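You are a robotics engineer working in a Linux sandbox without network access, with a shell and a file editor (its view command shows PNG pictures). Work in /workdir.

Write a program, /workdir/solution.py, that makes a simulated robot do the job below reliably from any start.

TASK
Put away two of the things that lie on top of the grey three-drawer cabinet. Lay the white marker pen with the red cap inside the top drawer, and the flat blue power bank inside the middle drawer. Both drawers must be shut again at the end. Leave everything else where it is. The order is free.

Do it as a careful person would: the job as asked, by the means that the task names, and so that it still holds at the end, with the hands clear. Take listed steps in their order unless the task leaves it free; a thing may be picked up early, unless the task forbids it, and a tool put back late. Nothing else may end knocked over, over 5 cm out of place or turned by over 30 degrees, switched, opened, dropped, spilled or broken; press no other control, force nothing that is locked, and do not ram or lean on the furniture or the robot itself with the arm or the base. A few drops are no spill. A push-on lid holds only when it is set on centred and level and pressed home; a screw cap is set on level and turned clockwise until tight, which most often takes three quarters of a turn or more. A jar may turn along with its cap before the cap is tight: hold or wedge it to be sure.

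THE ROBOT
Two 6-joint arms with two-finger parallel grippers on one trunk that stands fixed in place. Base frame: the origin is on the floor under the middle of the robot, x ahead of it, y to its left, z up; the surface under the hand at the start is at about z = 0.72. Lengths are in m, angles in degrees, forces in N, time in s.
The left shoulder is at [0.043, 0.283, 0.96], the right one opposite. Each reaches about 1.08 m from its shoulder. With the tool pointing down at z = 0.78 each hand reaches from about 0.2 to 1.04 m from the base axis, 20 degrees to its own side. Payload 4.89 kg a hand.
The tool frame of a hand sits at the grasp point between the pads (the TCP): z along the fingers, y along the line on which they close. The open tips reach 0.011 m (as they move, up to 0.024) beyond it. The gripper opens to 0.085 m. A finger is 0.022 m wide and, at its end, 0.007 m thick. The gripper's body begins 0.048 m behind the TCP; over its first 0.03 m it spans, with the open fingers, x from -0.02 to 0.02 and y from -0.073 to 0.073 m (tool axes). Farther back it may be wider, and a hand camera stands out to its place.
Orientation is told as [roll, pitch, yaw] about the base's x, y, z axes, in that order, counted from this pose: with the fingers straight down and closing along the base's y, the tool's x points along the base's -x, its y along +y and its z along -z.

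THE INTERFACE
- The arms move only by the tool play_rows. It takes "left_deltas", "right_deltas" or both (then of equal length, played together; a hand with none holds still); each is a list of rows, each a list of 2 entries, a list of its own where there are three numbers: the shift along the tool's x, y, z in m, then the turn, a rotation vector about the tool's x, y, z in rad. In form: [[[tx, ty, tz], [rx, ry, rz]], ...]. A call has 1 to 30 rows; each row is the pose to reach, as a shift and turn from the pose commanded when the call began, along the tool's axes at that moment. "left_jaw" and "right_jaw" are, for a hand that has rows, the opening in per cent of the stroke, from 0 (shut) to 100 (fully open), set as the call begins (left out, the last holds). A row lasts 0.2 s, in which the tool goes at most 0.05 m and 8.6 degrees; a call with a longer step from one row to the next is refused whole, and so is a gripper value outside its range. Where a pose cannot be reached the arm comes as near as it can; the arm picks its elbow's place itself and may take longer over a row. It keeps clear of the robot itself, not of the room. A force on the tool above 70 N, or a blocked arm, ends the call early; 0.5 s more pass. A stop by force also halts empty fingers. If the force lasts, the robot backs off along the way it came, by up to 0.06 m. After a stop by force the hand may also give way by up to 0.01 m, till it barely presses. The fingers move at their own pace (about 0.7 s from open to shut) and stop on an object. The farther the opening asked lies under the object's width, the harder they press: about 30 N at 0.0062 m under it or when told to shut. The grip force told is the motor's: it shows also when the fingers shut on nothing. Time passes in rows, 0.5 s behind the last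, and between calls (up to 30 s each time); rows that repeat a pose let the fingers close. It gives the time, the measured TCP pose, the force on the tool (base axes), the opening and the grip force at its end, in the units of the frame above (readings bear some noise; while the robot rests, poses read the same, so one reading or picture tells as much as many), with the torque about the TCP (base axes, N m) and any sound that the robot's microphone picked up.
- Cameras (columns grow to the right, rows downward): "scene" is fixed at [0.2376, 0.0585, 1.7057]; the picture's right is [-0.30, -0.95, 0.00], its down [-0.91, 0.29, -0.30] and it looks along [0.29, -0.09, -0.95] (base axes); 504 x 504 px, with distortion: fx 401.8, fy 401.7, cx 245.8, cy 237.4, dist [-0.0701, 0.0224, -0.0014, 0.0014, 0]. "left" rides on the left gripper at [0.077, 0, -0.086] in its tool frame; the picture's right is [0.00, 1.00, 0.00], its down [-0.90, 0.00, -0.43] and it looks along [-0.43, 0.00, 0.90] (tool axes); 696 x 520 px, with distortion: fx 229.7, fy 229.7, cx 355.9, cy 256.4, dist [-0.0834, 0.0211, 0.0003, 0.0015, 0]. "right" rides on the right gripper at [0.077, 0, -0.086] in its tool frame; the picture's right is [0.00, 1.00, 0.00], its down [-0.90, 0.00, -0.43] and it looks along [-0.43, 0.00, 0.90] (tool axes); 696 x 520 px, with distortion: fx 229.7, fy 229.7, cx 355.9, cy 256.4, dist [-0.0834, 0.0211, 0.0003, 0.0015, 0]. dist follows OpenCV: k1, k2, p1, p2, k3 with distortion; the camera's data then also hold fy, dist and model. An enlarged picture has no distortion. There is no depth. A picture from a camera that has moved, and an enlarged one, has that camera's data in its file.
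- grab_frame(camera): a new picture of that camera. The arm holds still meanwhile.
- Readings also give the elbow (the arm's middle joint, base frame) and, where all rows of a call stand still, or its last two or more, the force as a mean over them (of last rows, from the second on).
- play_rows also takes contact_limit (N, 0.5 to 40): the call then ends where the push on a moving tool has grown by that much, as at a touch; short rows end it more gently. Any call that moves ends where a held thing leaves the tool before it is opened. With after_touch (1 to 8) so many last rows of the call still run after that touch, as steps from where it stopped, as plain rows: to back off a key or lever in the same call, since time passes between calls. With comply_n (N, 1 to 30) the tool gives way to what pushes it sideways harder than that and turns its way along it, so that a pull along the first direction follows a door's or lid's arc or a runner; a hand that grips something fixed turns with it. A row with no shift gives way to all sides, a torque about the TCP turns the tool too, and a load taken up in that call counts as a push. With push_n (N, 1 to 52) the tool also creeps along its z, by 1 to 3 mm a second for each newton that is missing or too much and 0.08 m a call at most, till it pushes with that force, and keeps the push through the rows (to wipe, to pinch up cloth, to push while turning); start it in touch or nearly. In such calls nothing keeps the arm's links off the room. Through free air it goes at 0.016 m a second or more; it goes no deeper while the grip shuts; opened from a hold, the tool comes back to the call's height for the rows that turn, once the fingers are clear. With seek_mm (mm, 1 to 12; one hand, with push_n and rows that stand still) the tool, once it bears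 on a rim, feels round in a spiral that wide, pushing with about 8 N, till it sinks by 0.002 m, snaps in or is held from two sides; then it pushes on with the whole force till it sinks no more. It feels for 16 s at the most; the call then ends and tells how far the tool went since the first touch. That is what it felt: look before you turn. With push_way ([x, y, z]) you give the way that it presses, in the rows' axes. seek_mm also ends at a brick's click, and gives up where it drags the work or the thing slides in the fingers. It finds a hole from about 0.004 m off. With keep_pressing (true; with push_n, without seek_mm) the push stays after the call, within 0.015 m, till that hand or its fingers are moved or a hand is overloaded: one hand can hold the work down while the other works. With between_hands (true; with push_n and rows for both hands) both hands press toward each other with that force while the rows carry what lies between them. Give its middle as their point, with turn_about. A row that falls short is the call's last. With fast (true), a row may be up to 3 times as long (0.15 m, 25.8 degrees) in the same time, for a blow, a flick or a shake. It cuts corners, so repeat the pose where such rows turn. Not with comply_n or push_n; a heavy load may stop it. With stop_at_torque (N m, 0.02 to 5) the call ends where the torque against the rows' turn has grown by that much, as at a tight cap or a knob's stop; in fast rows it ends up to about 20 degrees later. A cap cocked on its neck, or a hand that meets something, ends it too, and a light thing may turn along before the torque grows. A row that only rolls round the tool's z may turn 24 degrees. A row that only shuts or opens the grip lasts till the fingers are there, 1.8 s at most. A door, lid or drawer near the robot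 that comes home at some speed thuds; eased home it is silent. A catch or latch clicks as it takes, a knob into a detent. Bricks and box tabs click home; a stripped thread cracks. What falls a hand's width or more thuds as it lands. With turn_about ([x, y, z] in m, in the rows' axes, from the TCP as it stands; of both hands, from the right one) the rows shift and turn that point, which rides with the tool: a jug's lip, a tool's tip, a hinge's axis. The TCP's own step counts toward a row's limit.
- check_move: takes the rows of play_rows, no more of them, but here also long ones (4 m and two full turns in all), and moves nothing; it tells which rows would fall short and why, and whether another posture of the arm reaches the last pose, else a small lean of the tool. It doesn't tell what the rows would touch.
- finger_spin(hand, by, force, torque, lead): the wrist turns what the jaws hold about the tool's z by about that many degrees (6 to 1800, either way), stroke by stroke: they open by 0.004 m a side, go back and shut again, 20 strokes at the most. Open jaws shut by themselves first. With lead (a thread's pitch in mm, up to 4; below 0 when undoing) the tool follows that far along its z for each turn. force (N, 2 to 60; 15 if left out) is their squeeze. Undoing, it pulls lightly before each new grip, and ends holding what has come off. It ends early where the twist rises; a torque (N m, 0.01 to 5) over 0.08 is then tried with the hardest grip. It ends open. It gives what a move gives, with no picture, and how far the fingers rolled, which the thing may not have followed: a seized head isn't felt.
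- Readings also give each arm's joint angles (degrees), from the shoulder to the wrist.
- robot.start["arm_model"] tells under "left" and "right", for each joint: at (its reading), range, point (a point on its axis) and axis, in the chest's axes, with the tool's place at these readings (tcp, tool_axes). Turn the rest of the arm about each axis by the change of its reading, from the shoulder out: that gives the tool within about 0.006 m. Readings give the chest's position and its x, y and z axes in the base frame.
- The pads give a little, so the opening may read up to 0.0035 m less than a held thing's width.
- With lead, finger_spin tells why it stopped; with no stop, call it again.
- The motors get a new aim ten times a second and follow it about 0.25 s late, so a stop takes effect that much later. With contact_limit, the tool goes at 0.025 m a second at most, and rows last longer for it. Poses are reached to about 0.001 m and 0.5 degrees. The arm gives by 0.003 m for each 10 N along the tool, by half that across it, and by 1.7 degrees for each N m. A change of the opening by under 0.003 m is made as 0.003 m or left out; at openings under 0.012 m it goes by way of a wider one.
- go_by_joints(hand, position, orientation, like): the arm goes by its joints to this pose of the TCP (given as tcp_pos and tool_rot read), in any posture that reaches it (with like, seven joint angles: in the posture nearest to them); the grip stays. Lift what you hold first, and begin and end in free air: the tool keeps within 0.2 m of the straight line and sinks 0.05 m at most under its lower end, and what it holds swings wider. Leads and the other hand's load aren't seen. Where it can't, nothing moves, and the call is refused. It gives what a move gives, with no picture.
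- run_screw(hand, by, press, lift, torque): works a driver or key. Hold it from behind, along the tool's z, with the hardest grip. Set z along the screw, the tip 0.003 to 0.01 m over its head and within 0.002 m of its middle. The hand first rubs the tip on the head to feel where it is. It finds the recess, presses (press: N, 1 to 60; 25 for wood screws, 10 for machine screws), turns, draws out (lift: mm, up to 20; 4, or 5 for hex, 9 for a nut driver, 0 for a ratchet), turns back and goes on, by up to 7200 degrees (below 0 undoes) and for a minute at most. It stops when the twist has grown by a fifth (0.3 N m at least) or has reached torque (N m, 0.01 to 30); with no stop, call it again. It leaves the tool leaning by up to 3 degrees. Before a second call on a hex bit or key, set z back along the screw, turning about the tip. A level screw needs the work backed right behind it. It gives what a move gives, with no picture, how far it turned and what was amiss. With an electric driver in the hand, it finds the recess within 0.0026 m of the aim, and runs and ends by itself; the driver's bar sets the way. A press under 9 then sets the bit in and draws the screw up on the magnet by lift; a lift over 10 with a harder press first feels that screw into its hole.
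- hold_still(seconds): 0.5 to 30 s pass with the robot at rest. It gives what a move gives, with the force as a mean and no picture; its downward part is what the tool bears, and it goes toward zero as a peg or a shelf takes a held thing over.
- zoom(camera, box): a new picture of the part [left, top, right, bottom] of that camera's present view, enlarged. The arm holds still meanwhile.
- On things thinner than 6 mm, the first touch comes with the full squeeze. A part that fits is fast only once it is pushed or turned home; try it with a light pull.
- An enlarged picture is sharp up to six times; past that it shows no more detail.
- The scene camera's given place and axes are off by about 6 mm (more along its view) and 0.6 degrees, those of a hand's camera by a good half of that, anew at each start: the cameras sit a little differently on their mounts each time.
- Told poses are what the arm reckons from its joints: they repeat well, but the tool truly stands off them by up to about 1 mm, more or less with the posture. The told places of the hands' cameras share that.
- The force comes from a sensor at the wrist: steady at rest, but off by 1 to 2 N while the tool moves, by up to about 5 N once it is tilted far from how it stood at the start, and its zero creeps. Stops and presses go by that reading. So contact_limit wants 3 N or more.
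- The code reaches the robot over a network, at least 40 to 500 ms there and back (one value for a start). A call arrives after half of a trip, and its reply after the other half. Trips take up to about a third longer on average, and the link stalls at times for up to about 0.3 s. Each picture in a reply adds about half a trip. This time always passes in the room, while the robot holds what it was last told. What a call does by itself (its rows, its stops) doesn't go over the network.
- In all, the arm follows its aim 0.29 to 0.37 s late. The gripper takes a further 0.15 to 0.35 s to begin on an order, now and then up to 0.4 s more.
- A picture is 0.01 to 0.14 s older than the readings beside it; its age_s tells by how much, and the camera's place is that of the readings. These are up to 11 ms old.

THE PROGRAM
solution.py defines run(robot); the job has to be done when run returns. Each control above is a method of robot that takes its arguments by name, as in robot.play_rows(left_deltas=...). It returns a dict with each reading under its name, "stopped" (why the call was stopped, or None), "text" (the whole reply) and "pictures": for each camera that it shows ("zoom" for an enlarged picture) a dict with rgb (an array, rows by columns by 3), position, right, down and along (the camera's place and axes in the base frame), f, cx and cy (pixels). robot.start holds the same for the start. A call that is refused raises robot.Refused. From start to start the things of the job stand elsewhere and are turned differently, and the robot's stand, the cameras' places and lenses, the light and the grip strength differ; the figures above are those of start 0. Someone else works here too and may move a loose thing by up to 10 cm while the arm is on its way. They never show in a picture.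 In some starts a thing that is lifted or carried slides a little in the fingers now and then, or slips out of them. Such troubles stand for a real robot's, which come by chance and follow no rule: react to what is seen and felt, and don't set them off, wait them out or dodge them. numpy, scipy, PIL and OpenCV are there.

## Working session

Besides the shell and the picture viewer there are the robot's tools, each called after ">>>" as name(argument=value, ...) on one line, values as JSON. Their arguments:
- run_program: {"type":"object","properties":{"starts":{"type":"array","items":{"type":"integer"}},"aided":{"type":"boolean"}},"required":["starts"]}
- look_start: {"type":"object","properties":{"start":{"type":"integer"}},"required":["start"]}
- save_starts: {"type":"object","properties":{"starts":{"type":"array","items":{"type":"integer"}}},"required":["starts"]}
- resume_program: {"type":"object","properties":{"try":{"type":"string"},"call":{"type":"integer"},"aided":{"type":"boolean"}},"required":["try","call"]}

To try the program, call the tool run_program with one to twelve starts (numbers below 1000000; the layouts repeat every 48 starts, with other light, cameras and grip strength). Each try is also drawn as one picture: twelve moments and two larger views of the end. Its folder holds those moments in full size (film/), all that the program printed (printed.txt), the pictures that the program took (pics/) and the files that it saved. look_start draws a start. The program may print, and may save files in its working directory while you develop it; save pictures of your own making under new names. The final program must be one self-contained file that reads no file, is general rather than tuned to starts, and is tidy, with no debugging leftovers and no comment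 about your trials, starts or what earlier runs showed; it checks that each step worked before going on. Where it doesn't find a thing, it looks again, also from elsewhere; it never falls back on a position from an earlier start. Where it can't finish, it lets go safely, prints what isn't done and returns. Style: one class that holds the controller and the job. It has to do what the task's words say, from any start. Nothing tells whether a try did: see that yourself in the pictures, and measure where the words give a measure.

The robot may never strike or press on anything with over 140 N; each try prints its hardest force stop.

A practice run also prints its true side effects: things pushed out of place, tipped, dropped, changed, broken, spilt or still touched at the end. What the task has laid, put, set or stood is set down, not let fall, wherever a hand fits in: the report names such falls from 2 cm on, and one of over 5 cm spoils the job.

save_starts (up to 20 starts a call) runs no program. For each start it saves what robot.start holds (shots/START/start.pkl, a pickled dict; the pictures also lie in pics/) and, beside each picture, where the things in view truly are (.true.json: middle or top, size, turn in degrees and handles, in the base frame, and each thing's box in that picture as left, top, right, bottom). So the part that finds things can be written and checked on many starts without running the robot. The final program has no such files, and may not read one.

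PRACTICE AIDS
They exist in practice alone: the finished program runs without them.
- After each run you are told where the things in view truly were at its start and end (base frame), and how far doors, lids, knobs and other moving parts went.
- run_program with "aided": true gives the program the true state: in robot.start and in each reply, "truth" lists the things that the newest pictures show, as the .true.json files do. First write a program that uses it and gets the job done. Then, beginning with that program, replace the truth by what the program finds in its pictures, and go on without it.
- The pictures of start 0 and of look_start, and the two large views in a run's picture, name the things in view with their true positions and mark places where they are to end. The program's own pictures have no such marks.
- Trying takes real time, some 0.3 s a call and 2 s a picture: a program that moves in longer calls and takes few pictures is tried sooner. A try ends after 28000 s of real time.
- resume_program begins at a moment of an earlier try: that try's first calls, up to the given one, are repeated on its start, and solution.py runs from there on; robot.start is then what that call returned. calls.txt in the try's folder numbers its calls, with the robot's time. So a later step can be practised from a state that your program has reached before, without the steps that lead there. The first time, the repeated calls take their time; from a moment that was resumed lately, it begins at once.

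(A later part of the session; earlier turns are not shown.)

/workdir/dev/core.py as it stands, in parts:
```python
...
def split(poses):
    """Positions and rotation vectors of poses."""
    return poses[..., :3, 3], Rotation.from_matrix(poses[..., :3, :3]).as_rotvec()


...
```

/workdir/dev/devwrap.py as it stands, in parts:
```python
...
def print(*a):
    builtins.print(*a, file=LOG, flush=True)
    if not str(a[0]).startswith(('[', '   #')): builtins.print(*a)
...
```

>>> run_program(starts=[3024,3026,3027,3029,3030,3033,3035,3039,3041,3042,3044,3046], aided=false)

```text
start 3024: the program ran to its end; ended at 314 s after 128 calls; force stops 0; side effects: none; picture: runs/017_start3024/film.png
truly, at the start (base frame, m): top gear cabinet drawer middle [0.802, -0.166, 0.606], slid to 0.0 (shut 0.0, open 0.455); marker pen middle [0.843, -0.283, 0.729], turned -134.0 degrees; middle gear cabinet drawer middle [0.799, -0.162, 0.408], slid to 0.0 (shut 0.0, open 0.455); power bank middle [1.011, -0.153, 0.728], turned -132.0 degrees; torch middle [0.738, -0.266, 0.742], turned -129.0 degrees
truly, at the end (base frame, m): top gear cabinet drawer middle [0.802, -0.166, 0.606], slid to 0.0 (shut 0.0, open 0.455); marker pen middle [0.809, -0.201, 0.593], turned -105.0 degrees; middle gear cabinet drawer middle [0.799, -0.162, 0.408], slid to 0.0 (shut 0.0, open 0.455); power bank middle [0.883, -0.185, 0.373], turned -165.0 degrees
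truly, parts that move: top gear cabinet drawer slides from 0 (shut) to 455 (open) mm: 0 at the start, 0 to 342.4 on the way, 0 at the end; middle gear cabinet drawer slides from 0 (shut) to 455 (open) mm: 0 at the start, 0 to 426.4 on the way, 0 at the end; bottom gear cabinet drawer slides from 0 (shut) to 455 (open) mm: 0 at the start, 0 to 0 on the way, 0 at the end

start 3026: the program ran to its end; ended at 339 s after 121 calls; force stops 0; side effects: none; picture: runs/017_start3026/film.png
truly, at the start (base frame, m): top gear cabinet drawer middle [0.802, -0.236, 0.606], slid to 0.0 (shut 0.0, open 0.455); marker pen middle [0.771, -0.041, 0.729], turned -131.0 degrees; middle gear cabinet drawer middle [0.799, -0.233, 0.408], slid to 0.0 (shut 0.0, open 0.455); power bank middle [0.905, -0.296, 0.728], turned -55.0 degrees; torch middle [0.732, -0.255, 0.742], turned -129.0 degrees; masking tape middle [0.86, -0.105, 0.732], turned -136.0 degrees; highlighter middle [0.931, -0.416, 0.728], turned -107.0 degrees
truly, at the end (base frame, m): top gear cabinet drawer middle [0.802, -0.236, 0.606], slid to 0.0 (shut 0.0, open 0.455); marker pen middle [0.88, -0.219, 0.593], turned -164.0 degrees; middle gear cabinet drawer middle [0.799, -0.233, 0.408], slid to -0.0 (shut 0.0, open 0.455); power bank middle [0.89, -0.247, 0.373], turned -180.0 degrees
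truly, parts that move: top gear cabinet drawer slides from 0 (shut) to 455 (open) mm: 0 at the start, 0 to 342.7 on the way, 0 at the end; middle gear cabinet drawer slides from 0 (shut) to 455 (open) mm: 0 at the start, 0 to 426.9 on the way, -0 at the end; bottom gear cabinet drawer slides from 0 (shut) to 455 (open) mm: 0 at the start, 0 to 0 on the way, 0 at the end

start 3027: the program ran to its end; ended at 394 s after 145 calls; force stops 0; side effects: none; picture: runs/017_start3027/film.png
truly, at the start (base frame, m): top gear cabinet drawer middle [0.731, -0.095, 0.606], slid to 0.0 (shut 0.0, open 0.455); marker pen middle [0.725, -0.19, 0.729], turned 63.0 degrees; middle gear cabinet drawer middle [0.728, -0.092, 0.408], slid to 0.0 (shut 0.0, open 0.455); power bank middle [1.054, -0.191, 0.728], turned 109.0 degrees; torch middle [0.586, -0.114, 0.742], turned -129.0 degrees; highlighter middle [0.786, -0.275, 0.728], turned -107.0 degrees; masking tape middle [0.789, 0.036, 0.732], turned -136.0 degrees
truly, at the end (base frame, m): top gear cabinet drawer middle [0.731, -0.095, 0.606], slid to 0.0 (shut 0.0, open 0.455); middle gear cabinet drawer middle [0.728, -0.092, 0.408], slid to -0.0 (shut 0.0, open 0.455); power bank middle [0.812, -0.097, 0.373], turned -180.0 degrees
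truly, parts that move: top gear cabinet drawer slides from 0 (shut) to 455 (open) mm: 0 at the start, 0 to 342.6 on the way, 0 at the end; middle gear cabinet drawer slides from 0 (shut) to 455 (open) mm: 0 at the start, 0 to 424.6 on the way, -0 at the end; bottom gear cabinet drawer slides from 0 (shut) to 455 (open) mm: 0 at the start, 0 to 0 on the way, 0 at the end

start 3029: the program ran to its end; ended at 312 s after 124 calls; force stops 0; side effects: none; picture: runs/017_start3029/film.png
truly, at the start (base frame, m): top gear cabinet drawer middle [0.802, -0.165, 0.606], slid to 0.0 (shut 0.0, open 0.455); marker pen middle [0.724, -0.314, 0.729], turned 25.0 degrees; middle gear cabinet drawer middle [0.799, -0.162, 0.408], slid to 0.0 (shut 0.0, open 0.455); power bank middle [0.935, -0.209, 0.728], turned 177.0 degrees; torch middle [0.673, -0.2, 0.742], turned -129.0 degrees; highlighter middle [0.871, -0.36, 0.728], turned -107.0 degrees
truly, at the end (base frame, m): top gear cabinet drawer middle [0.802, -0.165, 0.606], slid to 0.0 (shut 0.0, open 0.455); marker pen middle [0.816, -0.192, 0.593], turned 45.0 degrees; middle gear cabinet drawer middle [0.799, -0.162, 0.408], slid to -0.0 (shut 0.0, open 0.455); power bank middle [0.887, -0.188, 0.373], turned 16.0 degrees
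truly, parts that move: top gear cabinet drawer slides from 0 (shut) to 455 (open) mm: 0 at the start, 0 to 342 on the way, 0 at the end; middle gear cabinet drawer slides from 0 (shut) to 455 (open) mm: 0 at the start, 0 to 428.7 on the way, -0 at the end; bottom gear cabinet drawer slides from 0 (shut) to 455 (open) mm: 0 at the start, 0 to 0 on the way, 0 at the end

start 3030: the program ran to its end; ended at 323 s after 134 calls; force stops 0; side effects: none; picture: runs/017_start3030/film.png
truly, at the start (base frame, m): top gear cabinet drawer middle [0.767, -0.13, 0.606], slid to 0.0 (shut 0.0, open 0.455); marker pen middle [0.711, -0.028, 0.729], turned -39.0 degrees; middle gear cabinet drawer middle [0.763, -0.127, 0.408], slid to 0.0 (shut 0.0, open 0.455); power bank middle [0.895, -0.215, 0.728], turned -80.0 degrees; torch middle [0.699, -0.227, 0.742], turned -129.0 degrees; masking tape middle [0.825, 0.001, 0.732], turned -136.0 degrees; highlighter middle [0.898, -0.387, 0.728], turned -107.0 degrees
truly, at the end (base frame, m): top gear cabinet drawer middle [0.767, -0.13, 0.606], slid to -0.0 (shut 0.0, open 0.455); marker pen middle [0.856, -0.098, 0.593], turned 0.0 degrees; middle gear cabinet drawer middle [0.763, -0.127, 0.408], slid to 0.0 (shut 0.0, open 0.455); power bank middle [0.84, -0.11, 0.373], turned -150.0 degrees
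truly, parts that move: top gear cabinet drawer slides from 0 (shut) to 455 (open) mm: 0 at the start, 0 to 342.4 on the way, -0 at the end; middle gear cabinet drawer slides from 0 (shut) to 455 (open) mm: 0 at the start, 0 to 423.9 on the way, 0 at the end; bottom gear cabinet drawer slides from 0 (shut) to 455 (open) mm: 0 at the start, 0 to 0 on the way, 0 at the end

start 3033: the program ran to its end; ended at 363 s after 152 calls; force stops 0; side effects: none; picture: runs/017_start3033/film.png
truly, at the start (base frame, m): top gear cabinet drawer middle [0.838, -0.13, 0.606], slid to 0.0 (shut 0.0, open 0.455); marker pen middle [0.767, -0.186, 0.729], turned 40.0 degrees; middle gear cabinet drawer middle [0.834, -0.127, 0.408], slid to 0.0 (shut 0.0, open 0.455); power bank middle [0.993, -0.098, 0.728], turned 129.0 degrees; torch middle [0.793, -0.25, 0.742], turned -129.0 degrees; masking tape middle [0.895, 0.001, 0.732], turned -136.0 degrees
truly, at the end (base frame, m): top gear cabinet drawer middle [0.838, -0.13, 0.606], slid to -0.0 (shut 0.0, open 0.455); marker pen middle [0.911, -0.1, 0.593], turned 45.0 degrees; middle gear cabinet drawer middle [0.834, -0.127, 0.408], slid to -0.0 (shut 0.0, open 0.455); power bank middle [0.934, -0.175, 0.373], turned 61.0 degrees
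truly, parts that move: top gear cabinet drawer slides from 0 (shut) to 455 (open) mm: 0 at the start, 0 to 343.4 on the way, -0 at the end; middle gear cabinet drawer slides from 0 (shut) to 455 (open) mm: 0 at the start, 0 to 427.2 on the way, -0 at the end; bottom gear cabinet drawer slides from 0 (shut) to 455 (open) mm: 0 at the start, 0 to 0 on the way, 0 at the end
Trouble: stopped in row 6 (right hand): the held thing left the tool; the commanded pose is now the measured one.
Trouble: the fingers missed the power bank.

start 3035: the program ran to its end; ended at 311 s after 132 calls; force stops 0; side effects: none; picture: runs/017_start3035/film.png
truly, at the start (base frame, m): top gear cabinet drawer middle [0.767, -0.201, 0.606], slid to 0.0 (shut 0.0, open 0.455); marker pen middle [0.919, -0.181, 0.729], turned -51.0 degrees; middle gear cabinet drawer middle [0.763, -0.198, 0.408], slid to 0.0 (shut 0.0, open 0.455); power bank middle [1.035, -0.311, 0.728], turned 75.0 degrees; torch middle [0.63, -0.228, 0.742], turned -129.0 degrees; highlighter middle [0.829, -0.389, 0.728], turned -107.0 degrees; masking tape middle [0.825, -0.07, 0.732], turned -136.0 degrees
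truly, at the end (base frame, m): top gear cabinet drawer middle [0.767, -0.201, 0.606], slid to 0.0 (shut 0.0, open 0.455); middle gear cabinet drawer middle [0.763, -0.198, 0.408], slid to -0.0 (shut 0.0, open 0.455); power bank middle [0.844, -0.206, 0.373], turned 0.0 degrees
truly, parts that move: top gear cabinet drawer slides from 0 (shut) to 455 (open) mm: 0 at the start, 0 to 343.4 on the way, 0 at the end; middle gear cabinet drawer slides from 0 (shut) to 455 (open) mm: 0 at the start, 0 to 426.8 on the way, -0 at the end; bottom gear cabinet drawer slides from 0 (shut) to 455 (open) mm: 0 at the start, 0 to 0 on the way, 0 at the end

start 3039: the program ran to its end; ended at 344 s after 144 calls; force stops 0; side effects: none; picture: runs/017_start3039/film.png
truly, at the start (base frame, m): top gear cabinet drawer middle [0.767, -0.13, 0.606], slid to 0.0 (shut 0.0, open 0.455); marker pen middle [0.75, -0.238, 0.729], turned -118.0 degrees; middle gear cabinet drawer middle [0.763, -0.127, 0.408], slid to 0.0 (shut 0.0, open 0.455); power bank middle [0.991, -0.128, 0.728], turned 180.0 degrees; torch middle [0.691, -0.155, 0.742], turned -129.0 degrees; highlighter middle [0.89, -0.316, 0.728], turned -107.0 degrees; masking tape middle [0.825, 0.001, 0.732], turned -136.0 degrees
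truly, at the end (base frame, m): top gear cabinet drawer middle [0.767, -0.13, 0.606], slid to -0.0 (shut 0.0, open 0.455); marker pen middle [0.782, -0.157, 0.593], turned -105.0 degrees; middle gear cabinet drawer middle [0.763, -0.127, 0.408], slid to 0.0 (shut 0.0, open 0.455); power bank middle [0.854, -0.139, 0.373], turned 30.0 degrees
truly, parts that move: top gear cabinet drawer slides from 0 (shut) to 455 (open) mm: 0 at the start, 0 to 342.5 on the way, -0 at the end; middle gear cabinet drawer slides from 0 (shut) to 455 (open) mm: 0 at the start, 0 to 425.2 on the way, 0 at the end; bottom gear cabinet drawer slides from 0 (shut) to 455 (open) mm: 0 at the start, 0 to 0 on the way, 0 at the end
Trouble: the fingers missed the power bank.

start 3041: the program ran to its end; ended at 356 s after 150 calls; force stops 0; side effects: none; picture: runs/017_start3041/film.png
truly, at the start (base frame, m): top gear cabinet drawer middle [0.767, -0.13, 0.606], slid to 0.0 (shut 0.0, open 0.455); marker pen middle [0.721, -0.143, 0.729], turned -123.0 degrees; middle gear cabinet drawer middle [0.763, -0.127, 0.408], slid to 0.0 (shut 0.0, open 0.455); power bank middle [0.88, -0.214, 0.728], turned 50.0 degrees; torch middle [0.614, -0.141, 0.742], turned -129.0 degrees; highlighter middle [0.813, -0.303, 0.728], turned -107.0 degrees; masking tape middle [0.825, 0.001, 0.732], turned -136.0 degrees
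truly, at the end (base frame, m): top gear cabinet drawer middle [0.767, -0.13, 0.606], slid to 0.0 (shut 0.0, open 0.455); middle gear cabinet drawer middle [0.763, -0.127, 0.408], slid to -0.0 (shut 0.0, open 0.455); power bank middle [0.849, -0.102, 0.373], turned -15.0 degrees
truly, parts that move: top gear cabinet drawer slides from 0 (shut) to 455 (open) mm: 0 at the start, 0 to 342.1 on the way, 0 at the end; middle gear cabinet drawer slides from 0 (shut) to 455 (open) mm: 0 at the start, 0 to 423.2 on the way, -0 at the end; bottom gear cabinet drawer slides from 0 (shut) to 455 (open) mm: 0 at the start, 0 to 0 on the way, 0 at the end

start 3042: the program ran to its end; ended at 360 s after 130 calls; force stops 0; side effects: none; picture: runs/017_start3042/film.png
truly, at the start (base frame, m): top gear cabinet drawer middle [0.873, -0.166, 0.606], slid to 0.0 (shut 0.0, open 0.455); marker pen middle [0.859, -0.217, 0.729], turned -93.0 degrees; middle gear cabinet drawer middle [0.869, -0.162, 0.408], slid to 0.0 (shut 0.0, open 0.455); power bank middle [1.03, -0.279, 0.728], turned 32.0 degrees; torch middle [0.714, -0.171, 0.742], turned -129.0 degrees
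truly, at the end (base frame, m): top gear cabinet drawer middle [0.873, -0.166, 0.606], slid to -0.0 (shut 0.0, open 0.455); marker pen middle [0.893, -0.186, 0.593], turned -120.0 degrees; middle gear cabinet drawer middle [0.869, -0.162, 0.408], slid to -0.0 (shut 0.0, open 0.455); power bank middle [0.975, -0.205, 0.373], turned 60.0 degrees
truly, parts that move: top gear cabinet drawer slides from 0 (shut) to 455 (open) mm: 0 at the start, 0 to 343.3 on the way, -0 at the end; middle gear cabinet drawer slides from 0 (shut) to 455 (open) mm: 0 at the start, 0 to 427.3 on the way, -0 at the end; bottom gear cabinet drawer slides from 0 (shut) to 455 (open) mm: 0 at the start, 0 to 0 on the way, 0 at the end

start 3044: the program ran to its end; ended at 309 s after 133 calls; force stops 0; side effects: none; picture: runs/017_start3044/film.png
truly, at the start (base frame, m): top gear cabinet drawer middle [0.731, -0.095, 0.606], slid to 0.0 (shut 0.0, open 0.455); marker pen middle [0.658, -0.217, 0.729], turned -97.0 degrees; middle gear cabinet drawer middle [0.728, -0.092, 0.408], slid to 0.0 (shut 0.0, open 0.455); power bank middle [1.001, -0.137, 0.728], turned 97.0 degrees; torch middle [0.564, -0.092, 0.742], turned -129.0 degrees; highlighter middle [0.764, -0.253, 0.728], turned -107.0 degrees
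truly, at the end (base frame, m): top gear cabinet drawer middle [0.731, -0.095, 0.606], slid to -0.0 (shut 0.0, open 0.455); marker pen middle [0.746, -0.12, 0.593], turned -105.0 degrees; middle gear cabinet drawer middle [0.728, -0.092, 0.408], slid to -0.0 (shut 0.0, open 0.455); power bank middle [0.804, -0.074, 0.373], turned 30.0 degrees
truly, parts that move: top gear cabinet drawer slides from 0 (shut) to 455 (open) mm: 0 at the start, 0 to 343.4 on the way, -0 at the end; middle gear cabinet drawer slides from 0 (shut) to 455 (open) mm: 0 at the start, 0 to 425.8 on the way, -0 at the end; bottom gear cabinet drawer slides from 0 (shut) to 455 (open) mm: 0 at the start, 0 to 0 on the way, 0 at the end

start 3046: the program ran to its end; ended at 321 s after 128 calls; force stops 0; side effects: none; picture: runs/017_start3046/film.png
truly, at the start (base frame, m): top gear cabinet drawer middle [0.873, -0.166, 0.606], slid to 0.0 (shut 0.0, open 0.455); marker pen middle [0.921, -0.193, 0.729], turned 154.0 degrees; middle gear cabinet drawer middle [0.869, -0.162, 0.408], slid to 0.0 (shut 0.0, open 0.455); power bank middle [1.081, -0.18, 0.728], turned -144.0 degrees; torch middle [0.787, -0.244, 0.742], turned -129.0 degrees; masking tape middle [0.931, -0.034, 0.732], turned -136.0 degrees
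truly, at the end (base frame, m): top gear cabinet drawer middle [0.873, -0.166, 0.606], slid to -0.0 (shut 0.0, open 0.455); marker pen middle [0.959, -0.132, 0.593], turned 180.0 degrees; middle gear cabinet drawer middle [0.869, -0.162, 0.408], slid to -0.0 (shut 0.0, open 0.455); power bank middle [0.967, -0.21, 0.373], turned -120.0 degrees
truly, parts that move: top gear cabinet drawer slides from 0 (shut) to 455 (open) mm: 0 at the start, 0 to 342.8 on the way, -0 at the end; middle gear cabinet drawer slides from 0 (shut) to 455 (open) mm: 0 at the start, 0 to 427.5 on the way, -0 at the end; bottom gear cabinet drawer slides from 0 (shut) to 455 (open) mm: 0 at the start, 0 to 0 on the way, 0 at the end
```

```bash
cd /workdir/runs; ls 017_start3027 017_start3027/pics 017_start3027/film; for s in 3027 3035 3041 3033 3039; do echo == $s; cat 017_start$s/printed.txt; done; ls 016_start2030/pics | head -50
```

```text
017_start3027:
calls.txt
film
film.png
pics
printed.txt
solution.py

017_start3027/film:
00_0s.png
01_27s.png
02_45s.png
03_70s.png
04_89s.png
05_119s.png
06_141s.png
07_181s.png
08_214s.png
09_271s.png
10_321s.png
11_394s.png

017_start3027/pics:
000_left.json
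000_left.png
000_right.json
000_right.png
000_scene.json
000_scene.png
005_zoom.json
005_zoom.png
011_zoom.json
011_zoom.png
017_zoom.json
017_zoom.png
023_zoom.json
023_zoom.png
043_zoom.json
043_zoom.png
047_zoom.json
047_zoom.png
053_right.json
053_right.png
072_zoom.json
072_zoom.png
112_zoom.json
112_zoom.png
117_zoom.json
117_zoom.png
125_right.json
125_right.png
136_right.json
136_right.png
144_left.json
144_left.png
161_zoom.json
161_zoom.png
== 3027
== 3035
== 3041
== 3033
Trouble: stopped in row 6 (right hand): the held thing left the tool; the commanded pose is now the measured one.
Trouble: the fingers missed the power bank.
== 3039
Trouble: the fingers missed the power bank.
000_left.json
000_left.png
000_right.json
000_right.png
000_scene.json
000_scene.png
005_zoom.json
005_zoom.png
010_zoom.json
010_zoom.png
017_zoom.json
017_zoom.png
022_zoom.json
022_zoom.png
050_zoom.json
050_zoom.png
055_zoom.json
055_zoom.png
062_left.json
062_left.png
081_zoom.json
081_zoom.png
128_zoom.json
128_zoom.png
132_zoom.json
132_zoom.png
137_left.json
137_left.png
147_left.json
147_left.png
153_left.json
153_left.png
172_zoom.json
172_zoom.png
```

View /workdir/runs/017_start3027/film.png

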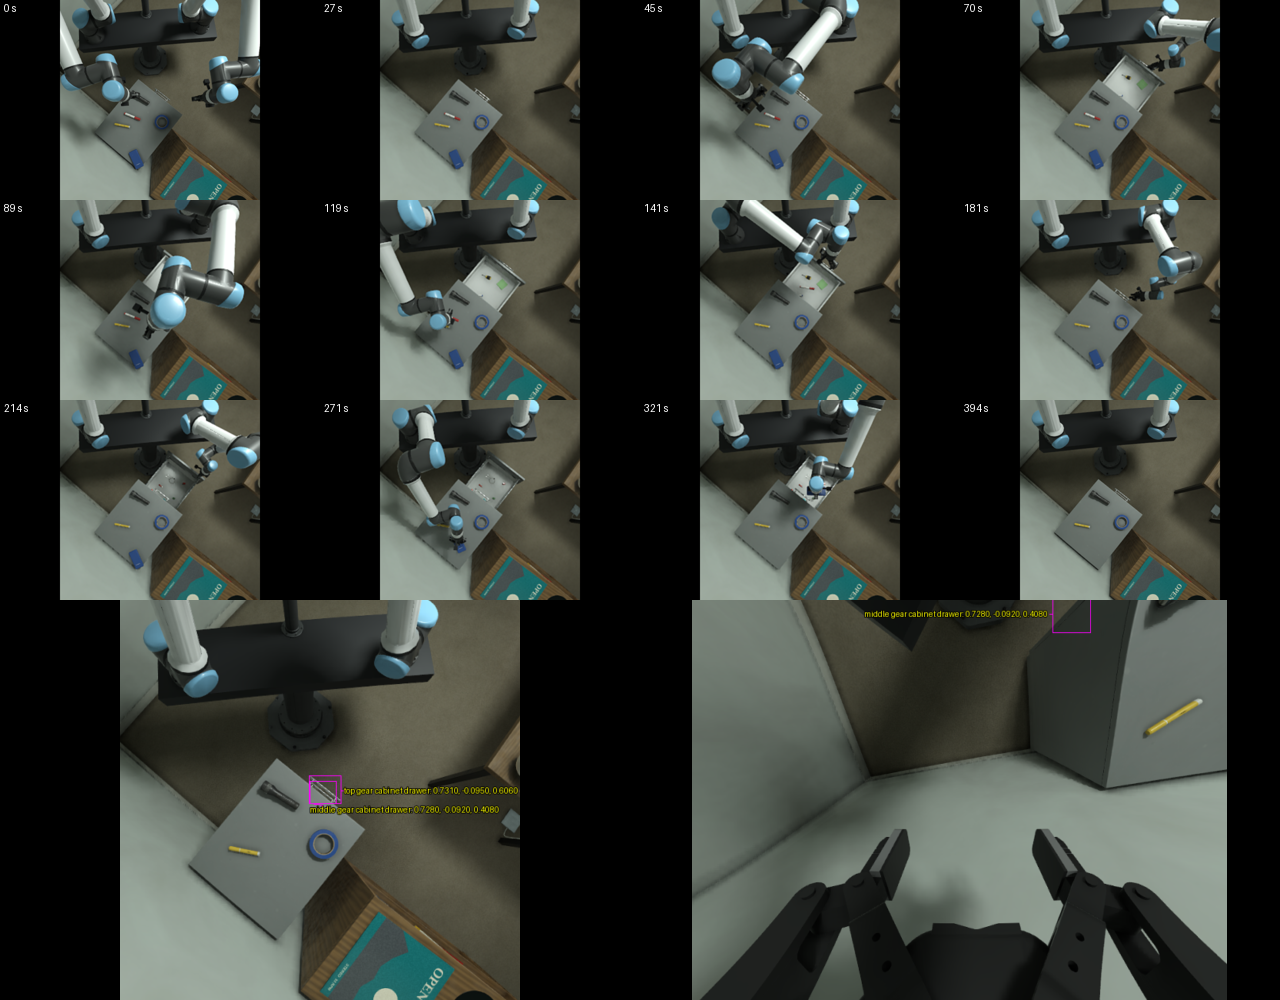

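```bash
cd /workdir/dev && cat > chk.py <<'EOF'
import sys, glob, os
from PIL import Image, ImageDraw
rows=[]
for d in sys.argv[1:]:
    d='/workdir/runs/'+d
    z=sorted(glob.glob(d+'/pics/*_zoom.png'))[4:]
    rows.append((os.path.basename(d),z))
W=250;H=210
n=max(len(z) for _,z in rows)
im=Image.new('RGB',(W*n,H*len(rows)))
dr=ImageDraw.Draw(im)
for r,(name,z) in enumerate(rows):
    for c,f in enumerate(z):
        p=Image.open(f).convert('RGB'); p.thumbnail((W,H)); im.paste(p,(c*W,r*H))
        dr.text((c*W+2,r*H+2),name[-4:]+' '+os.path.basename(f)[:3],fill=(255,255,0))
im.save('chk.png'); print(im.size)
EOF
python3 chk.py 017_start3027 017_start3035 017_start3041 016_start2030 016_start2032
```

```text
(1500, 1050)
```

View /workdir/dev/chk.png

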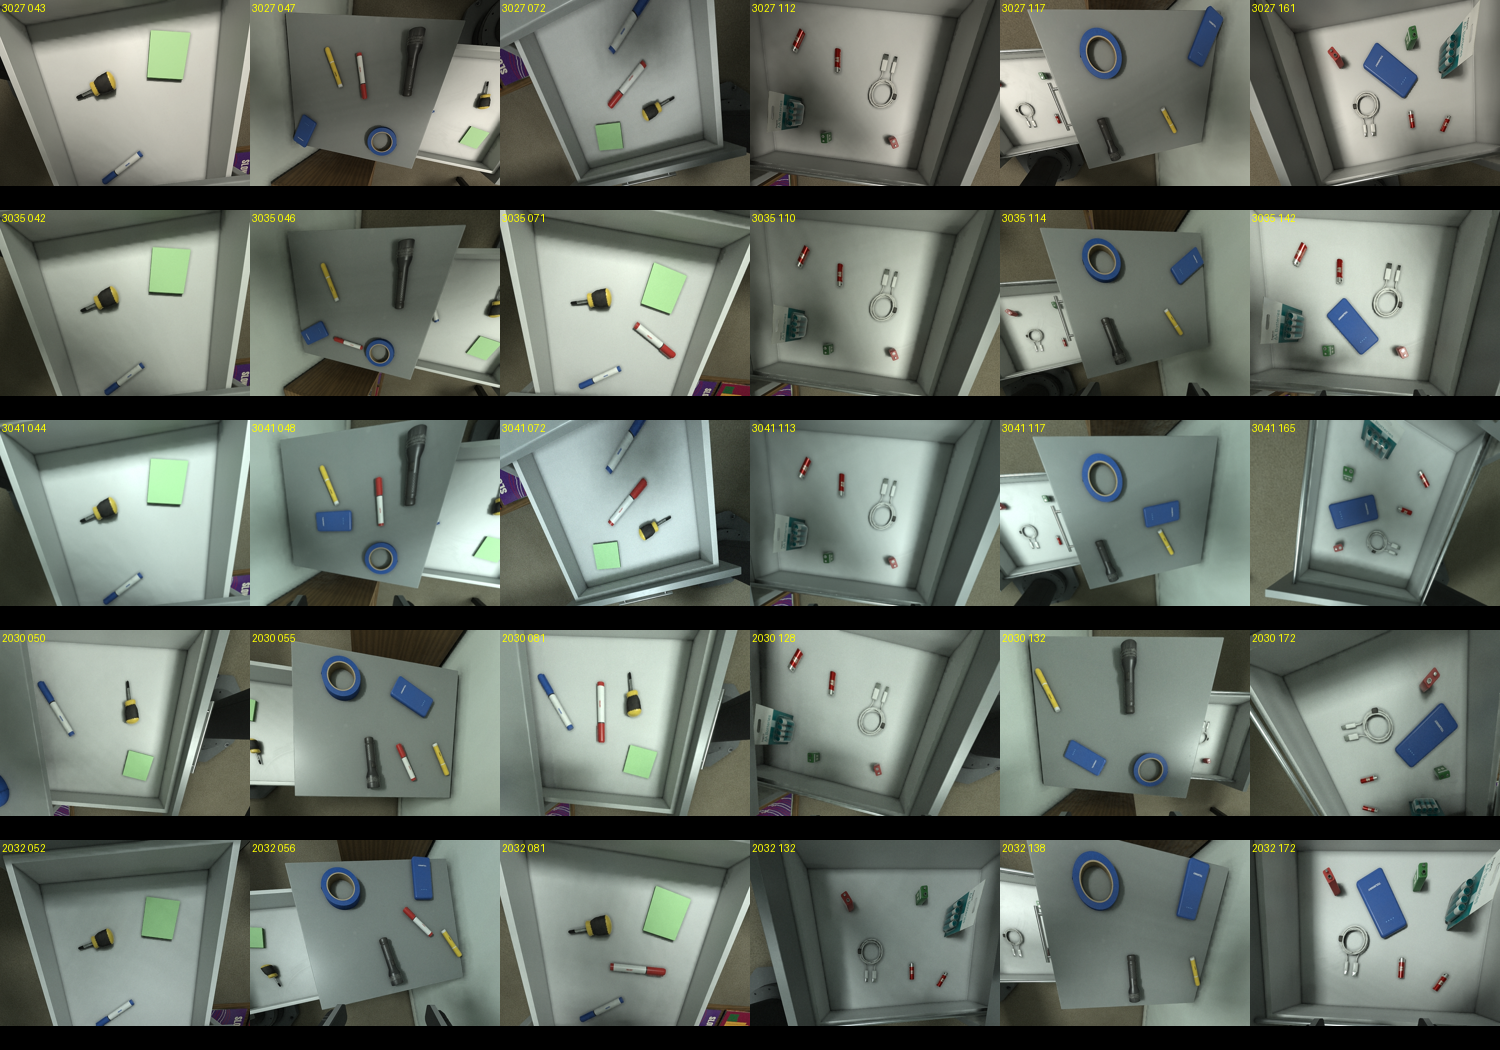

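>>> run_program(starts=[4055,4056,4058,4059,4060,4061,4062,4063,4064,4065,4066,4067], aided=false)

```text
start 4055: the program ran to its end; ended at 357 s after 136 calls; force stops 0; side effects: none; picture: runs/018_start4055/film.png
truly, at the start (base frame, m): top gear cabinet drawer middle [0.802, -0.236, 0.606], slid to 0.0 (shut 0.0, open 0.455); marker pen middle [0.9, -0.304, 0.729], turned 155.0 degrees; middle gear cabinet drawer middle [0.799, -0.233, 0.408], slid to 0.0 (shut 0.0, open 0.455); power bank middle [1.06, -0.393, 0.728], turned -72.0 degrees; torch middle [0.638, -0.236, 0.742], turned -129.0 degrees; highlighter middle [0.837, -0.396, 0.728], turned -107.0 degrees
truly, at the end (base frame, m): top gear cabinet drawer middle [0.802, -0.236, 0.606], slid to 0.0 (shut 0.0, open 0.455); marker pen middle [0.88, -0.197, 0.593], turned -165.0 degrees; middle gear cabinet drawer middle [0.799, -0.233, 0.408], slid to -0.0 (shut 0.0, open 0.455); power bank middle [0.884, -0.239, 0.373], turned 180.0 degrees
truly, parts that move: top gear cabinet drawer slides from 0 (shut) to 455 (open) mm: 0 at the start, 0 to 342.1 on the way, 0 at the end; middle gear cabinet drawer slides from 0 (shut) to 455 (open) mm: 0 at the start, 0 to 426.8 on the way, -0 at the end; bottom gear cabinet drawer slides from 0 (shut) to 455 (open) mm: 0 at the start, 0 to 0 on the way, 0 at the end

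start 4056: the program ran to its end; ended at 311 s after 128 calls; force stops 0; side effects: none; picture: runs/018_start4056/film.png
truly, at the start (base frame, m): top gear cabinet drawer middle [0.802, -0.166, 0.606], slid to 0.0 (shut 0.0, open 0.455); marker pen middle [0.855, -0.193, 0.729], turned 140.0 degrees; middle gear cabinet drawer middle [0.799, -0.162, 0.408], slid to 0.0 (shut 0.0, open 0.455); power bank middle [1.026, -0.152, 0.728], turned -156.0 degrees; torch middle [0.661, -0.189, 0.742], turned -129.0 degrees; highlighter middle [0.86, -0.349, 0.728], turned -107.0 degrees
truly, at the end (base frame, m): top gear cabinet drawer middle [0.802, -0.166, 0.606], slid to -0.0 (shut 0.0, open 0.455); marker pen middle [0.859, -0.132, 0.593], turned -165.0 degrees; middle gear cabinet drawer middle [0.799, -0.162, 0.408], slid to -0.0 (shut 0.0, open 0.455); power bank middle [0.881, -0.181, 0.373], turned -164.0 degrees
truly, parts that move: top gear cabinet drawer slides from 0 (shut) to 455 (open) mm: 0 at the start, 0 to 342.5 on the way, -0 at the end; middle gear cabinet drawer slides from 0 (shut) to 455 (open) mm: 0 at the start, 0 to 426.4 on the way, -0 at the end; bottom gear cabinet drawer slides from 0 (shut) to 455 (open) mm: 0 at the start, 0 to 0 on the way, 0 at the end

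start 4058: the program ran to its end; ended at 428 s after 164 calls; force stops 0; side effects: none; picture: runs/018_start4058/film.png
truly, at the start (base frame, m): top gear cabinet drawer middle [0.884, 0.15, 0.606], slid to 0.0 (shut 0.0, open 0.455); marker pen middle [1.082, 0.178, 0.729], turned 1.0 degrees; middle gear cabinet drawer middle [0.88, 0.15, 0.408], slid to 0.0 (shut 0.0, open 0.455); power bank middle [1.056, 0.266, 0.728], turned -103.0 degrees; masking tape middle [0.832, 0.284, 0.732], turned -91.0 degrees; torch middle [0.912, 0.034, 0.742], turned -84.0 degrees
truly, at the end (base frame, m): top gear cabinet drawer middle [0.884, 0.15, 0.606], slid to -0.0 (shut 0.0, open 0.455); middle gear cabinet drawer middle [0.88, 0.15, 0.408], slid to 0.0 (shut 0.0, open 0.455); power bank middle [0.944, 0.204, 0.373], turned -135.0 degrees
truly, parts that move: top gear cabinet drawer slides from 0 (shut) to 455 (open) mm: 0 at the start, 0 to 338.8 on the way, -0 at the end; middle gear cabinet drawer slides from 0 (shut) to 455 (open) mm: 0 at the start, 0 to 405.2 on the way, 0 at the end; bottom gear cabinet drawer slides from 0 (shut) to 455 (open) mm: 0 at the start, 0 to 0 on the way, 0 at the end

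start 4059: the program ran to its end; ended at 355 s after 130 calls; force stops 0; side effects: none; picture: runs/018_start4059/film.png
truly, at the start (base frame, m): top gear cabinet drawer middle [0.767, -0.201, 0.606], slid to 0.0 (shut 0.0, open 0.455); marker pen middle [0.728, -0.211, 0.729], turned -132.0 degrees; middle gear cabinet drawer middle [0.763, -0.197, 0.408], slid to 0.0 (shut 0.0, open 0.455); power bank middle [0.946, -0.171, 0.728], turned -141.0 degrees; torch middle [0.728, -0.326, 0.742], turned -129.0 degrees; masking tape middle [0.825, -0.069, 0.732], turned -136.0 degrees
truly, at the end (base frame, m): top gear cabinet drawer middle [0.767, -0.201, 0.606], slid to 0.0 (shut 0.0, open 0.455); marker pen middle [0.789, -0.216, 0.593], turned -120.0 degrees; middle gear cabinet drawer middle [0.763, -0.197, 0.408], slid to 0.0 (shut 0.0, open 0.455); power bank middle [0.847, -0.201, 0.373], turned -180.0 degrees
truly, parts that move: top gear cabinet drawer slides from 0 (shut) to 455 (open) mm: 0 at the start, 0 to 342.1 on the way, 0 at the end; middle gear cabinet drawer slides from 0 (shut) to 455 (open) mm: 0 at the start, 0 to 425.7 on the way, 0 at the end; bottom gear cabinet drawer slides from 0 (shut) to 455 (open) mm: 0 at the start, 0 to 0 on the way, 0 at the end

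start 4060: the program ran to its end; ended at 399 s after 167 calls; force stops 0; side effects: none; picture: runs/018_start4060/film.png
truly, at the start (base frame, m): top gear cabinet drawer middle [0.767, -0.13, 0.606], slid to 0.0 (shut 0.0, open 0.455); marker pen middle [0.771, -0.304, 0.729], turned -85.0 degrees; middle gear cabinet drawer middle [0.763, -0.127, 0.408], slid to 0.0 (shut 0.0, open 0.455); power bank middle [1.085, -0.227, 0.728], turned 160.0 degrees; torch middle [0.702, -0.23, 0.742], turned -129.0 degrees; highlighter middle [0.901, -0.39, 0.728], turned -107.0 degrees; masking tape middle [0.825, 0.001, 0.732], turned -136.0 degrees
truly, at the end (base frame, m): top gear cabinet drawer middle [0.767, -0.13, 0.606], slid to -0.0 (shut 0.0, open 0.455); marker pen middle [0.734, -0.219, 0.592], turned 16.0 degrees; middle gear cabinet drawer middle [0.763, -0.127, 0.408], slid to -0.0 (shut 0.0, open 0.455); power bank middle [0.854, -0.139, 0.373], turned 30.0 degrees
truly, parts that move: top gear cabinet drawer slides from 0 (shut) to 455 (open) mm: 0 at the start, 0 to 342.3 on the way, -0 at the end; middle gear cabinet drawer slides from 0 (shut) to 455 (open) mm: 0 at the start, 0 to 424.5 on the way, -0 at the end
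Trouble: the marker slipped from the fingers.

start 4061: the program ran to its end; ended at 347 s after 135 calls; force stops 0; side effects: none; picture: runs/018_start4061/film.png
truly, at the start (base frame, m): top gear cabinet drawer middle [0.802, -0.448, 0.606], slid to 0.0 (shut 0.0, open 0.455); marker pen middle [0.835, -0.636, 0.729], turned 52.0 degrees; middle gear cabinet drawer middle [0.799, -0.445, 0.408], slid to 0.0 (shut 0.0, open 0.455); power bank middle [0.98, -0.456, 0.728], turned -112.0 degrees; torch middle [0.73, -0.54, 0.742], turned -129.0 degrees
truly, at the end (base frame, m): top gear cabinet drawer middle [0.802, -0.448, 0.606], slid to -0.0 (shut 0.0, open 0.455); marker pen middle [0.893, -0.411, 0.593], turned 75.0 degrees; middle gear cabinet drawer middle [0.799, -0.445, 0.408], slid to -0.0 (shut 0.0, open 0.455); power bank middle [0.883, -0.453, 0.373], turned -30.0 degrees
truly, parts that move: top gear cabinet drawer slides from 0 (shut) to 455 (open) mm: 0 at the start, 0 to 342.9 on the way, -0 at the end; middle gear cabinet drawer slides from 0 (shut) to 455 (open) mm: 0 at the start, 0 to 428.6 on the way, -0 at the end; bottom gear cabinet drawer slides from 0 (shut) to 455 (open) mm: 0 at the start, 0 to 0 on the way, 0 at the end
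Trouble: stopped in row 8 (right hand): the held thing left the tool; the commanded pose is now the measured one.
Trouble: stopped in row 9 (right hand): the held thing left the tool; the commanded pose is now the measured one.

start 4062: the program ran to its end; ended at 331 s after 143 calls; force stops 0; side effects: none; picture: runs/018_start4062/film.png
truly, at the start (base frame, m): top gear cabinet drawer middle [0.767, -0.13, 0.606], slid to 0.0 (shut 0.0, open 0.455); marker pen middle [0.771, -0.175, 0.729], turned -22.0 degrees; middle gear cabinet drawer middle [0.763, -0.127, 0.408], slid to 0.0 (shut 0.0, open 0.455); power bank middle [0.958, -0.215, 0.728], turned -135.0 degrees; torch middle [0.612, -0.14, 0.742], turned -129.0 degrees; highlighter middle [0.811, -0.3, 0.728], turned -107.0 degrees; masking tape middle [0.825, 0.001, 0.732], turned -136.0 degrees
truly, at the end (base frame, m): top gear cabinet drawer middle [0.767, -0.13, 0.606], slid to 0.0 (shut 0.0, open 0.455); marker pen middle [0.851, -0.098, 0.593], turned 0.0 degrees; middle gear cabinet drawer middle [0.763, -0.127, 0.408], slid to -0.0 (shut 0.0, open 0.455); power bank middle [0.853, -0.183, 0.373], turned -120.0 degrees
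truly, parts that move: top gear cabinet drawer slides from 0 (shut) to 455 (open) mm: 0 at the start, 0 to 342.6 on the way, 0 at the end; middle gear cabinet drawer slides from 0 (shut) to 455 (open) mm: 0 at the start, 0 to 425.2 on the way, -0 at the end; bottom gear cabinet drawer slides from 0 (shut) to 455 (open) mm: 0 at the start, 0 to 0 on the way, 0 at the end
Trouble: the fingers missed the marker.

start 4063: the program ran to its end; ended at 354 s after 127 calls; force stops 0; side effects: none; picture: runs/018_start4063/film.png
truly, at the start (base frame, m): top gear cabinet drawer middle [0.802, -0.166, 0.606], slid to 0.0 (shut 0.0, open 0.455); marker pen middle [0.709, -0.322, 0.729], turned -88.0 degrees; middle gear cabinet drawer middle [0.799, -0.162, 0.408], slid to 0.0 (shut 0.0, open 0.455); power bank middle [1.057, -0.275, 0.728], turned -138.0 degrees; torch middle [0.67, -0.197, 0.742], turned -129.0 degrees; highlighter middle [0.868, -0.358, 0.728], turned -107.0 degrees; masking tape middle [0.86, -0.034, 0.732], turned -136.0 degrees
truly, at the end (base frame, m): top gear cabinet drawer middle [0.802, -0.166, 0.606], slid to -0.0 (shut 0.0, open 0.455); marker pen middle [0.886, -0.134, 0.593], turned 0.0 degrees; middle gear cabinet drawer middle [0.799, -0.162, 0.408], slid to -0.0 (shut 0.0, open 0.455); power bank middle [0.889, -0.192, 0.373], turned -165.0 degrees
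truly, parts that move: top gear cabinet drawer slides from 0 (shut) to 455 (open) mm: 0 at the start, 0 to 342.8 on the way, -0 at the end; middle gear cabinet drawer slides from 0 (shut) to 455 (open) mm: 0 at the start, 0 to 426.8 on the way, -0 at the end; bottom gear cabinet drawer slides from 0 (shut) to 455 (open) mm: 0 at the start, 0 to 0 on the way, 0 at the end
Trouble: the fingers missed the power bank.

start 4064: the program ran to its end; ended at 295 s after 113 calls; force stops 0; side effects: none; picture: runs/018_start4064/film.png
truly, at the start (base frame, m): top gear cabinet drawer middle [0.838, -0.201, 0.606], slid to 0.0 (shut 0.0, open 0.455); marker pen middle [0.964, -0.178, 0.729], turned -174.0 degrees; middle gear cabinet drawer middle [0.834, -0.198, 0.408], slid to 0.0 (shut 0.0, open 0.455); power bank middle [0.933, -0.378, 0.728], turned 129.0 degrees; torch middle [0.779, -0.306, 0.742], turned -129.0 degrees; masking tape middle [0.895, -0.07, 0.732], turned -136.0 degrees
truly, at the end (base frame, m): top gear cabinet drawer middle [0.838, -0.201, 0.606], slid to -0.0 (shut 0.0, open 0.455); middle gear cabinet drawer middle [0.834, -0.198, 0.408], slid to -0.0 (shut 0.0, open 0.455); power bank middle [0.918, -0.191, 0.373], turned 15.0 degrees
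truly, parts that move: top gear cabinet drawer slides from 0 (shut) to 455 (open) mm: 0 at the start, 0 to 342.6 on the way, -0 at the end; middle gear cabinet drawer slides from 0 (shut) to 455 (open) mm: 0 at the start, 0 to 426.6 on the way, -0 at the end; bottom gear cabinet drawer slides from 0 (shut) to 455 (open) mm: 0 at the start, 0 to 0 on the way, 0 at the end

start 4065: the program ran to its end; ended at 374 s after 159 calls; force stops 0; side effects: none; picture: runs/018_start4065/film.png
truly, at the start (base frame, m): top gear cabinet drawer middle [0.834, 0.1, 0.606], slid to 0.0 (shut 0.0, open 0.455); marker pen middle [1.009, 0.076, 0.729], turned 167.0 degrees; middle gear cabinet drawer middle [0.83, 0.1, 0.408], slid to 0.0 (shut 0.0, open 0.455); power bank middle [1.029, 0.252, 0.728], turned -89.0 degrees; masking tape middle [0.782, 0.234, 0.732], turned -91.0 degrees; torch middle [0.885, -0.016, 0.742], turned -84.0 degrees
truly, at the end (base frame, m): top gear cabinet drawer middle [0.834, 0.1, 0.606], slid to 0.0 (shut 0.0, open 0.455); middle gear cabinet drawer middle [0.83, 0.1, 0.408], slid to -0.0 (shut 0.0, open 0.455); power bank middle [0.862, 0.176, 0.373], turned -150.0 degrees
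truly, parts that move: top gear cabinet drawer slides from 0 (shut) to 455 (open) mm: 0 at the start, 0 to 339.8 on the way, 0 at the end; middle gear cabinet drawer slides from 0 (shut) to 455 (open) mm: 0 at the start, 0 to 348.4 on the way, -0 at the end; bottom gear cabinet drawer slides from 0 (shut) to 455 (open) mm: 0 at the start, 0 to 0 on the way, 0 at the end

start 4066: the program ran to its end; ended at 318 s after 130 calls; force stops 0; side effects: none; picture: runs/018_start4066/film.png
truly, at the start (base frame, m): top gear cabinet drawer middle [0.802, -0.166, 0.606], slid to 0.0 (shut 0.0, open 0.455); marker pen middle [0.952, -0.197, 0.729], turned 115.0 degrees; middle gear cabinet drawer middle [0.799, -0.162, 0.408], slid to 0.0 (shut 0.0, open 0.455); power bank middle [1.09, -0.221, 0.728], turned -133.0 degrees; torch middle [0.733, -0.261, 0.742], turned -129.0 degrees; highlighter middle [0.932, -0.421, 0.728], turned -107.0 degrees; masking tape middle [0.86, -0.034, 0.732], turned -136.0 degrees
truly, at the end (base frame, m): top gear cabinet drawer middle [0.802, -0.166, 0.606], slid to -0.0 (shut 0.0, open 0.455); marker pen middle [0.897, -0.124, 0.593], turned 180.0 degrees; middle gear cabinet drawer middle [0.799, -0.162, 0.408], slid to -0.0 (shut 0.0, open 0.455); power bank middle [0.881, -0.179, 0.373], turned -165.0 degrees
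truly, parts that move: top gear cabinet drawer slides from 0 (shut) to 455 (open) mm: 0 at the start, 0 to 342.3 on the way, -0 at the end; middle gear cabinet drawer slides from 0 (shut) to 455 (open) mm: 0 at the start, 0 to 427.5 on the way, -0 at the end; bottom gear cabinet drawer slides from 0 (shut) to 455 (open) mm: 0 at the start, 0 to 0 on the way, 0 at the end

start 4067: the program ran to its end; ended at 338 s after 126 calls; force stops 0; side effects: none; picture: runs/018_start4067/film.png
truly, at the start (base frame, m): top gear cabinet drawer middle [0.802, -0.166, 0.606], slid to 0.0 (shut 0.0, open 0.455); marker pen middle [0.816, -0.32, 0.729], turned 73.0 degrees; middle gear cabinet drawer middle [0.799, -0.162, 0.408], slid to 0.0 (shut 0.0, open 0.455); power bank middle [0.976, -0.137, 0.728], turned 18.0 degrees; torch middle [0.725, -0.253, 0.742], turned -129.0 degrees; highlighter middle [0.925, -0.414, 0.728], turned -107.0 degrees; masking tape middle [0.86, -0.034, 0.732], turned -136.0 degrees
truly, at the end (base frame, m): top gear cabinet drawer middle [0.802, -0.166, 0.606], slid to -0.0 (shut 0.0, open 0.455); marker pen middle [0.813, -0.2, 0.593], turned 75.0 degrees; middle gear cabinet drawer middle [0.799, -0.162, 0.408], slid to -0.0 (shut 0.0, open 0.455); power bank middle [0.882, -0.18, 0.373], turned 15.0 degrees
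truly, parts that move: top gear cabinet drawer slides from 0 (shut) to 455 (open) mm: 0 at the start, 0 to 342.3 on the way, -0 at the end; middle gear cabinet drawer slides from 0 (shut) to 455 (open) mm: 0 at the start, 0 to 427.5 on the way, -0 at the end; bottom gear cabinet drawer slides from 0 (shut) to 455 (open) mm: 0 at the start, 0 to 0 on the way, 0 at the end
```

```bash
cd /workdir/dev && cat > chk2.py <<'EOF'
import sys, glob, os
from PIL import Image, ImageDraw
files=[]
for a in sys.argv[1:]:
    d,lo=a.split(':')
    z=[f for f in sorted(glob.glob('/workdir/runs/'+d+'/pics/*.png')) if int(os.path.basename(f)[:3])>=int(lo)]
    files+=[(d[-4:],f) for f in z]
W=300;H=230;n=5
im=Image.new('RGB',(W*n,H*((len(files)+n-1)//n)))
dr=ImageDraw.Draw(im)
for i,(name,f) in enumerate(files):
    p=Image.open(f).convert('RGB'); p.thumbnail((W,H)); x,y=i%n*W,i//n*H; im.paste(p,(x,y))
    dr.text((x+2,y+2),name+' '+os.path.basename(f)[:-4],fill=(255,255,0))
im.save('chk.png'); print(im.size)
EOF
python3 chk2.py 017_start3033:100 017_start3039:100
```

```text
(1500, 920)
```

View /workdir/dev/chk.png

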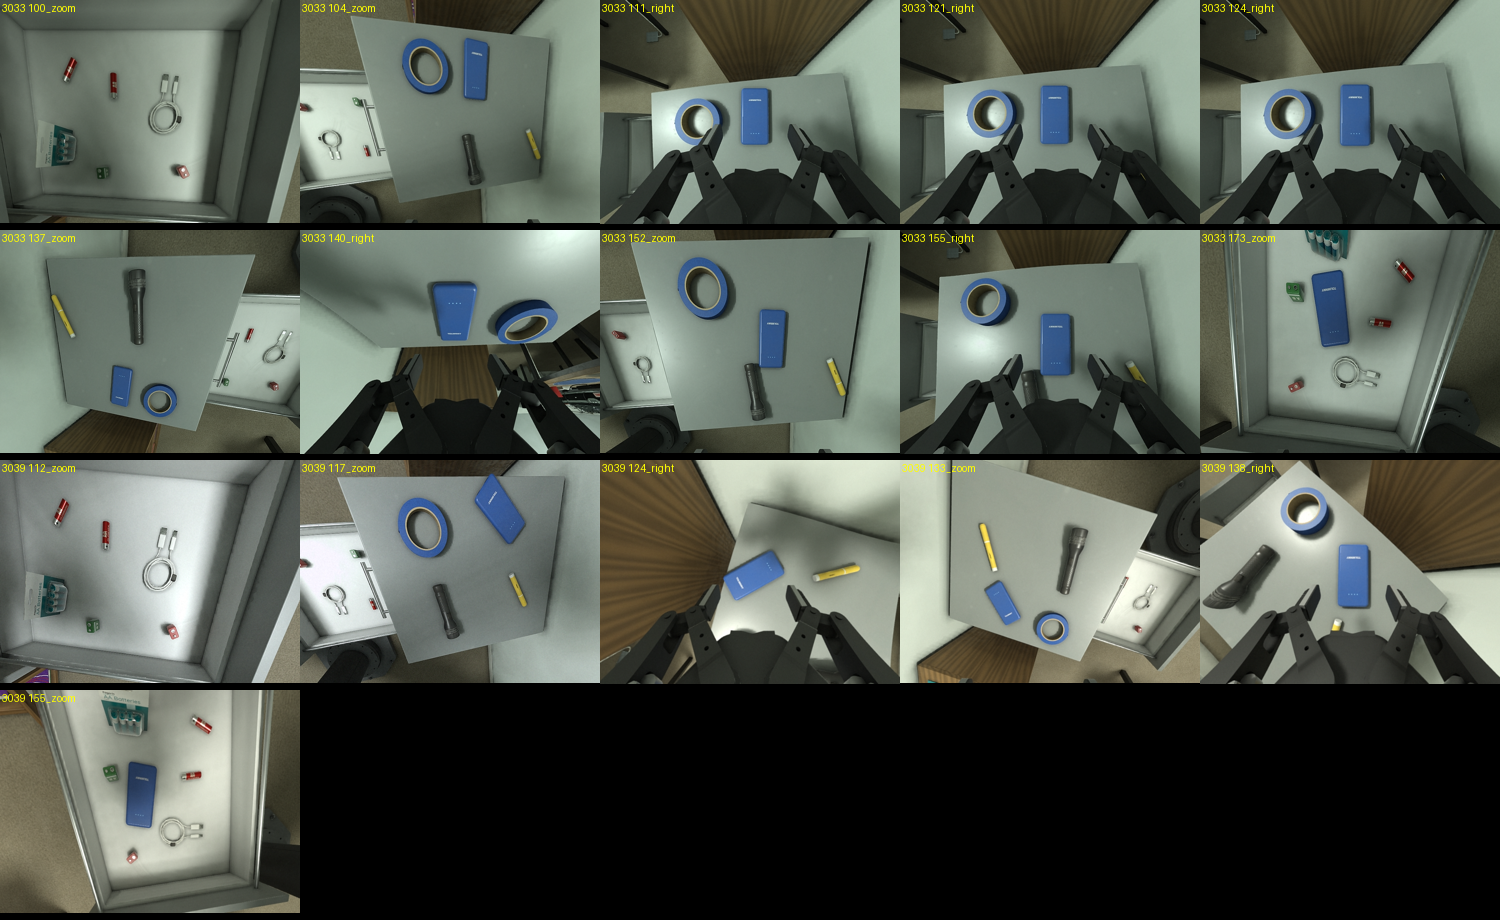

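```bash
cd /workdir/dev && python3 chk.py 018_start4058 018_start4064 018_start4065 018_start4062 018_start4063 && cp chk.png chkA.png && python3 chk2.py 018_start4060:40 018_start4061:40 && cp chk.png chkB.png
```

```text
(1750, 1050)
(1500, 1150)
```

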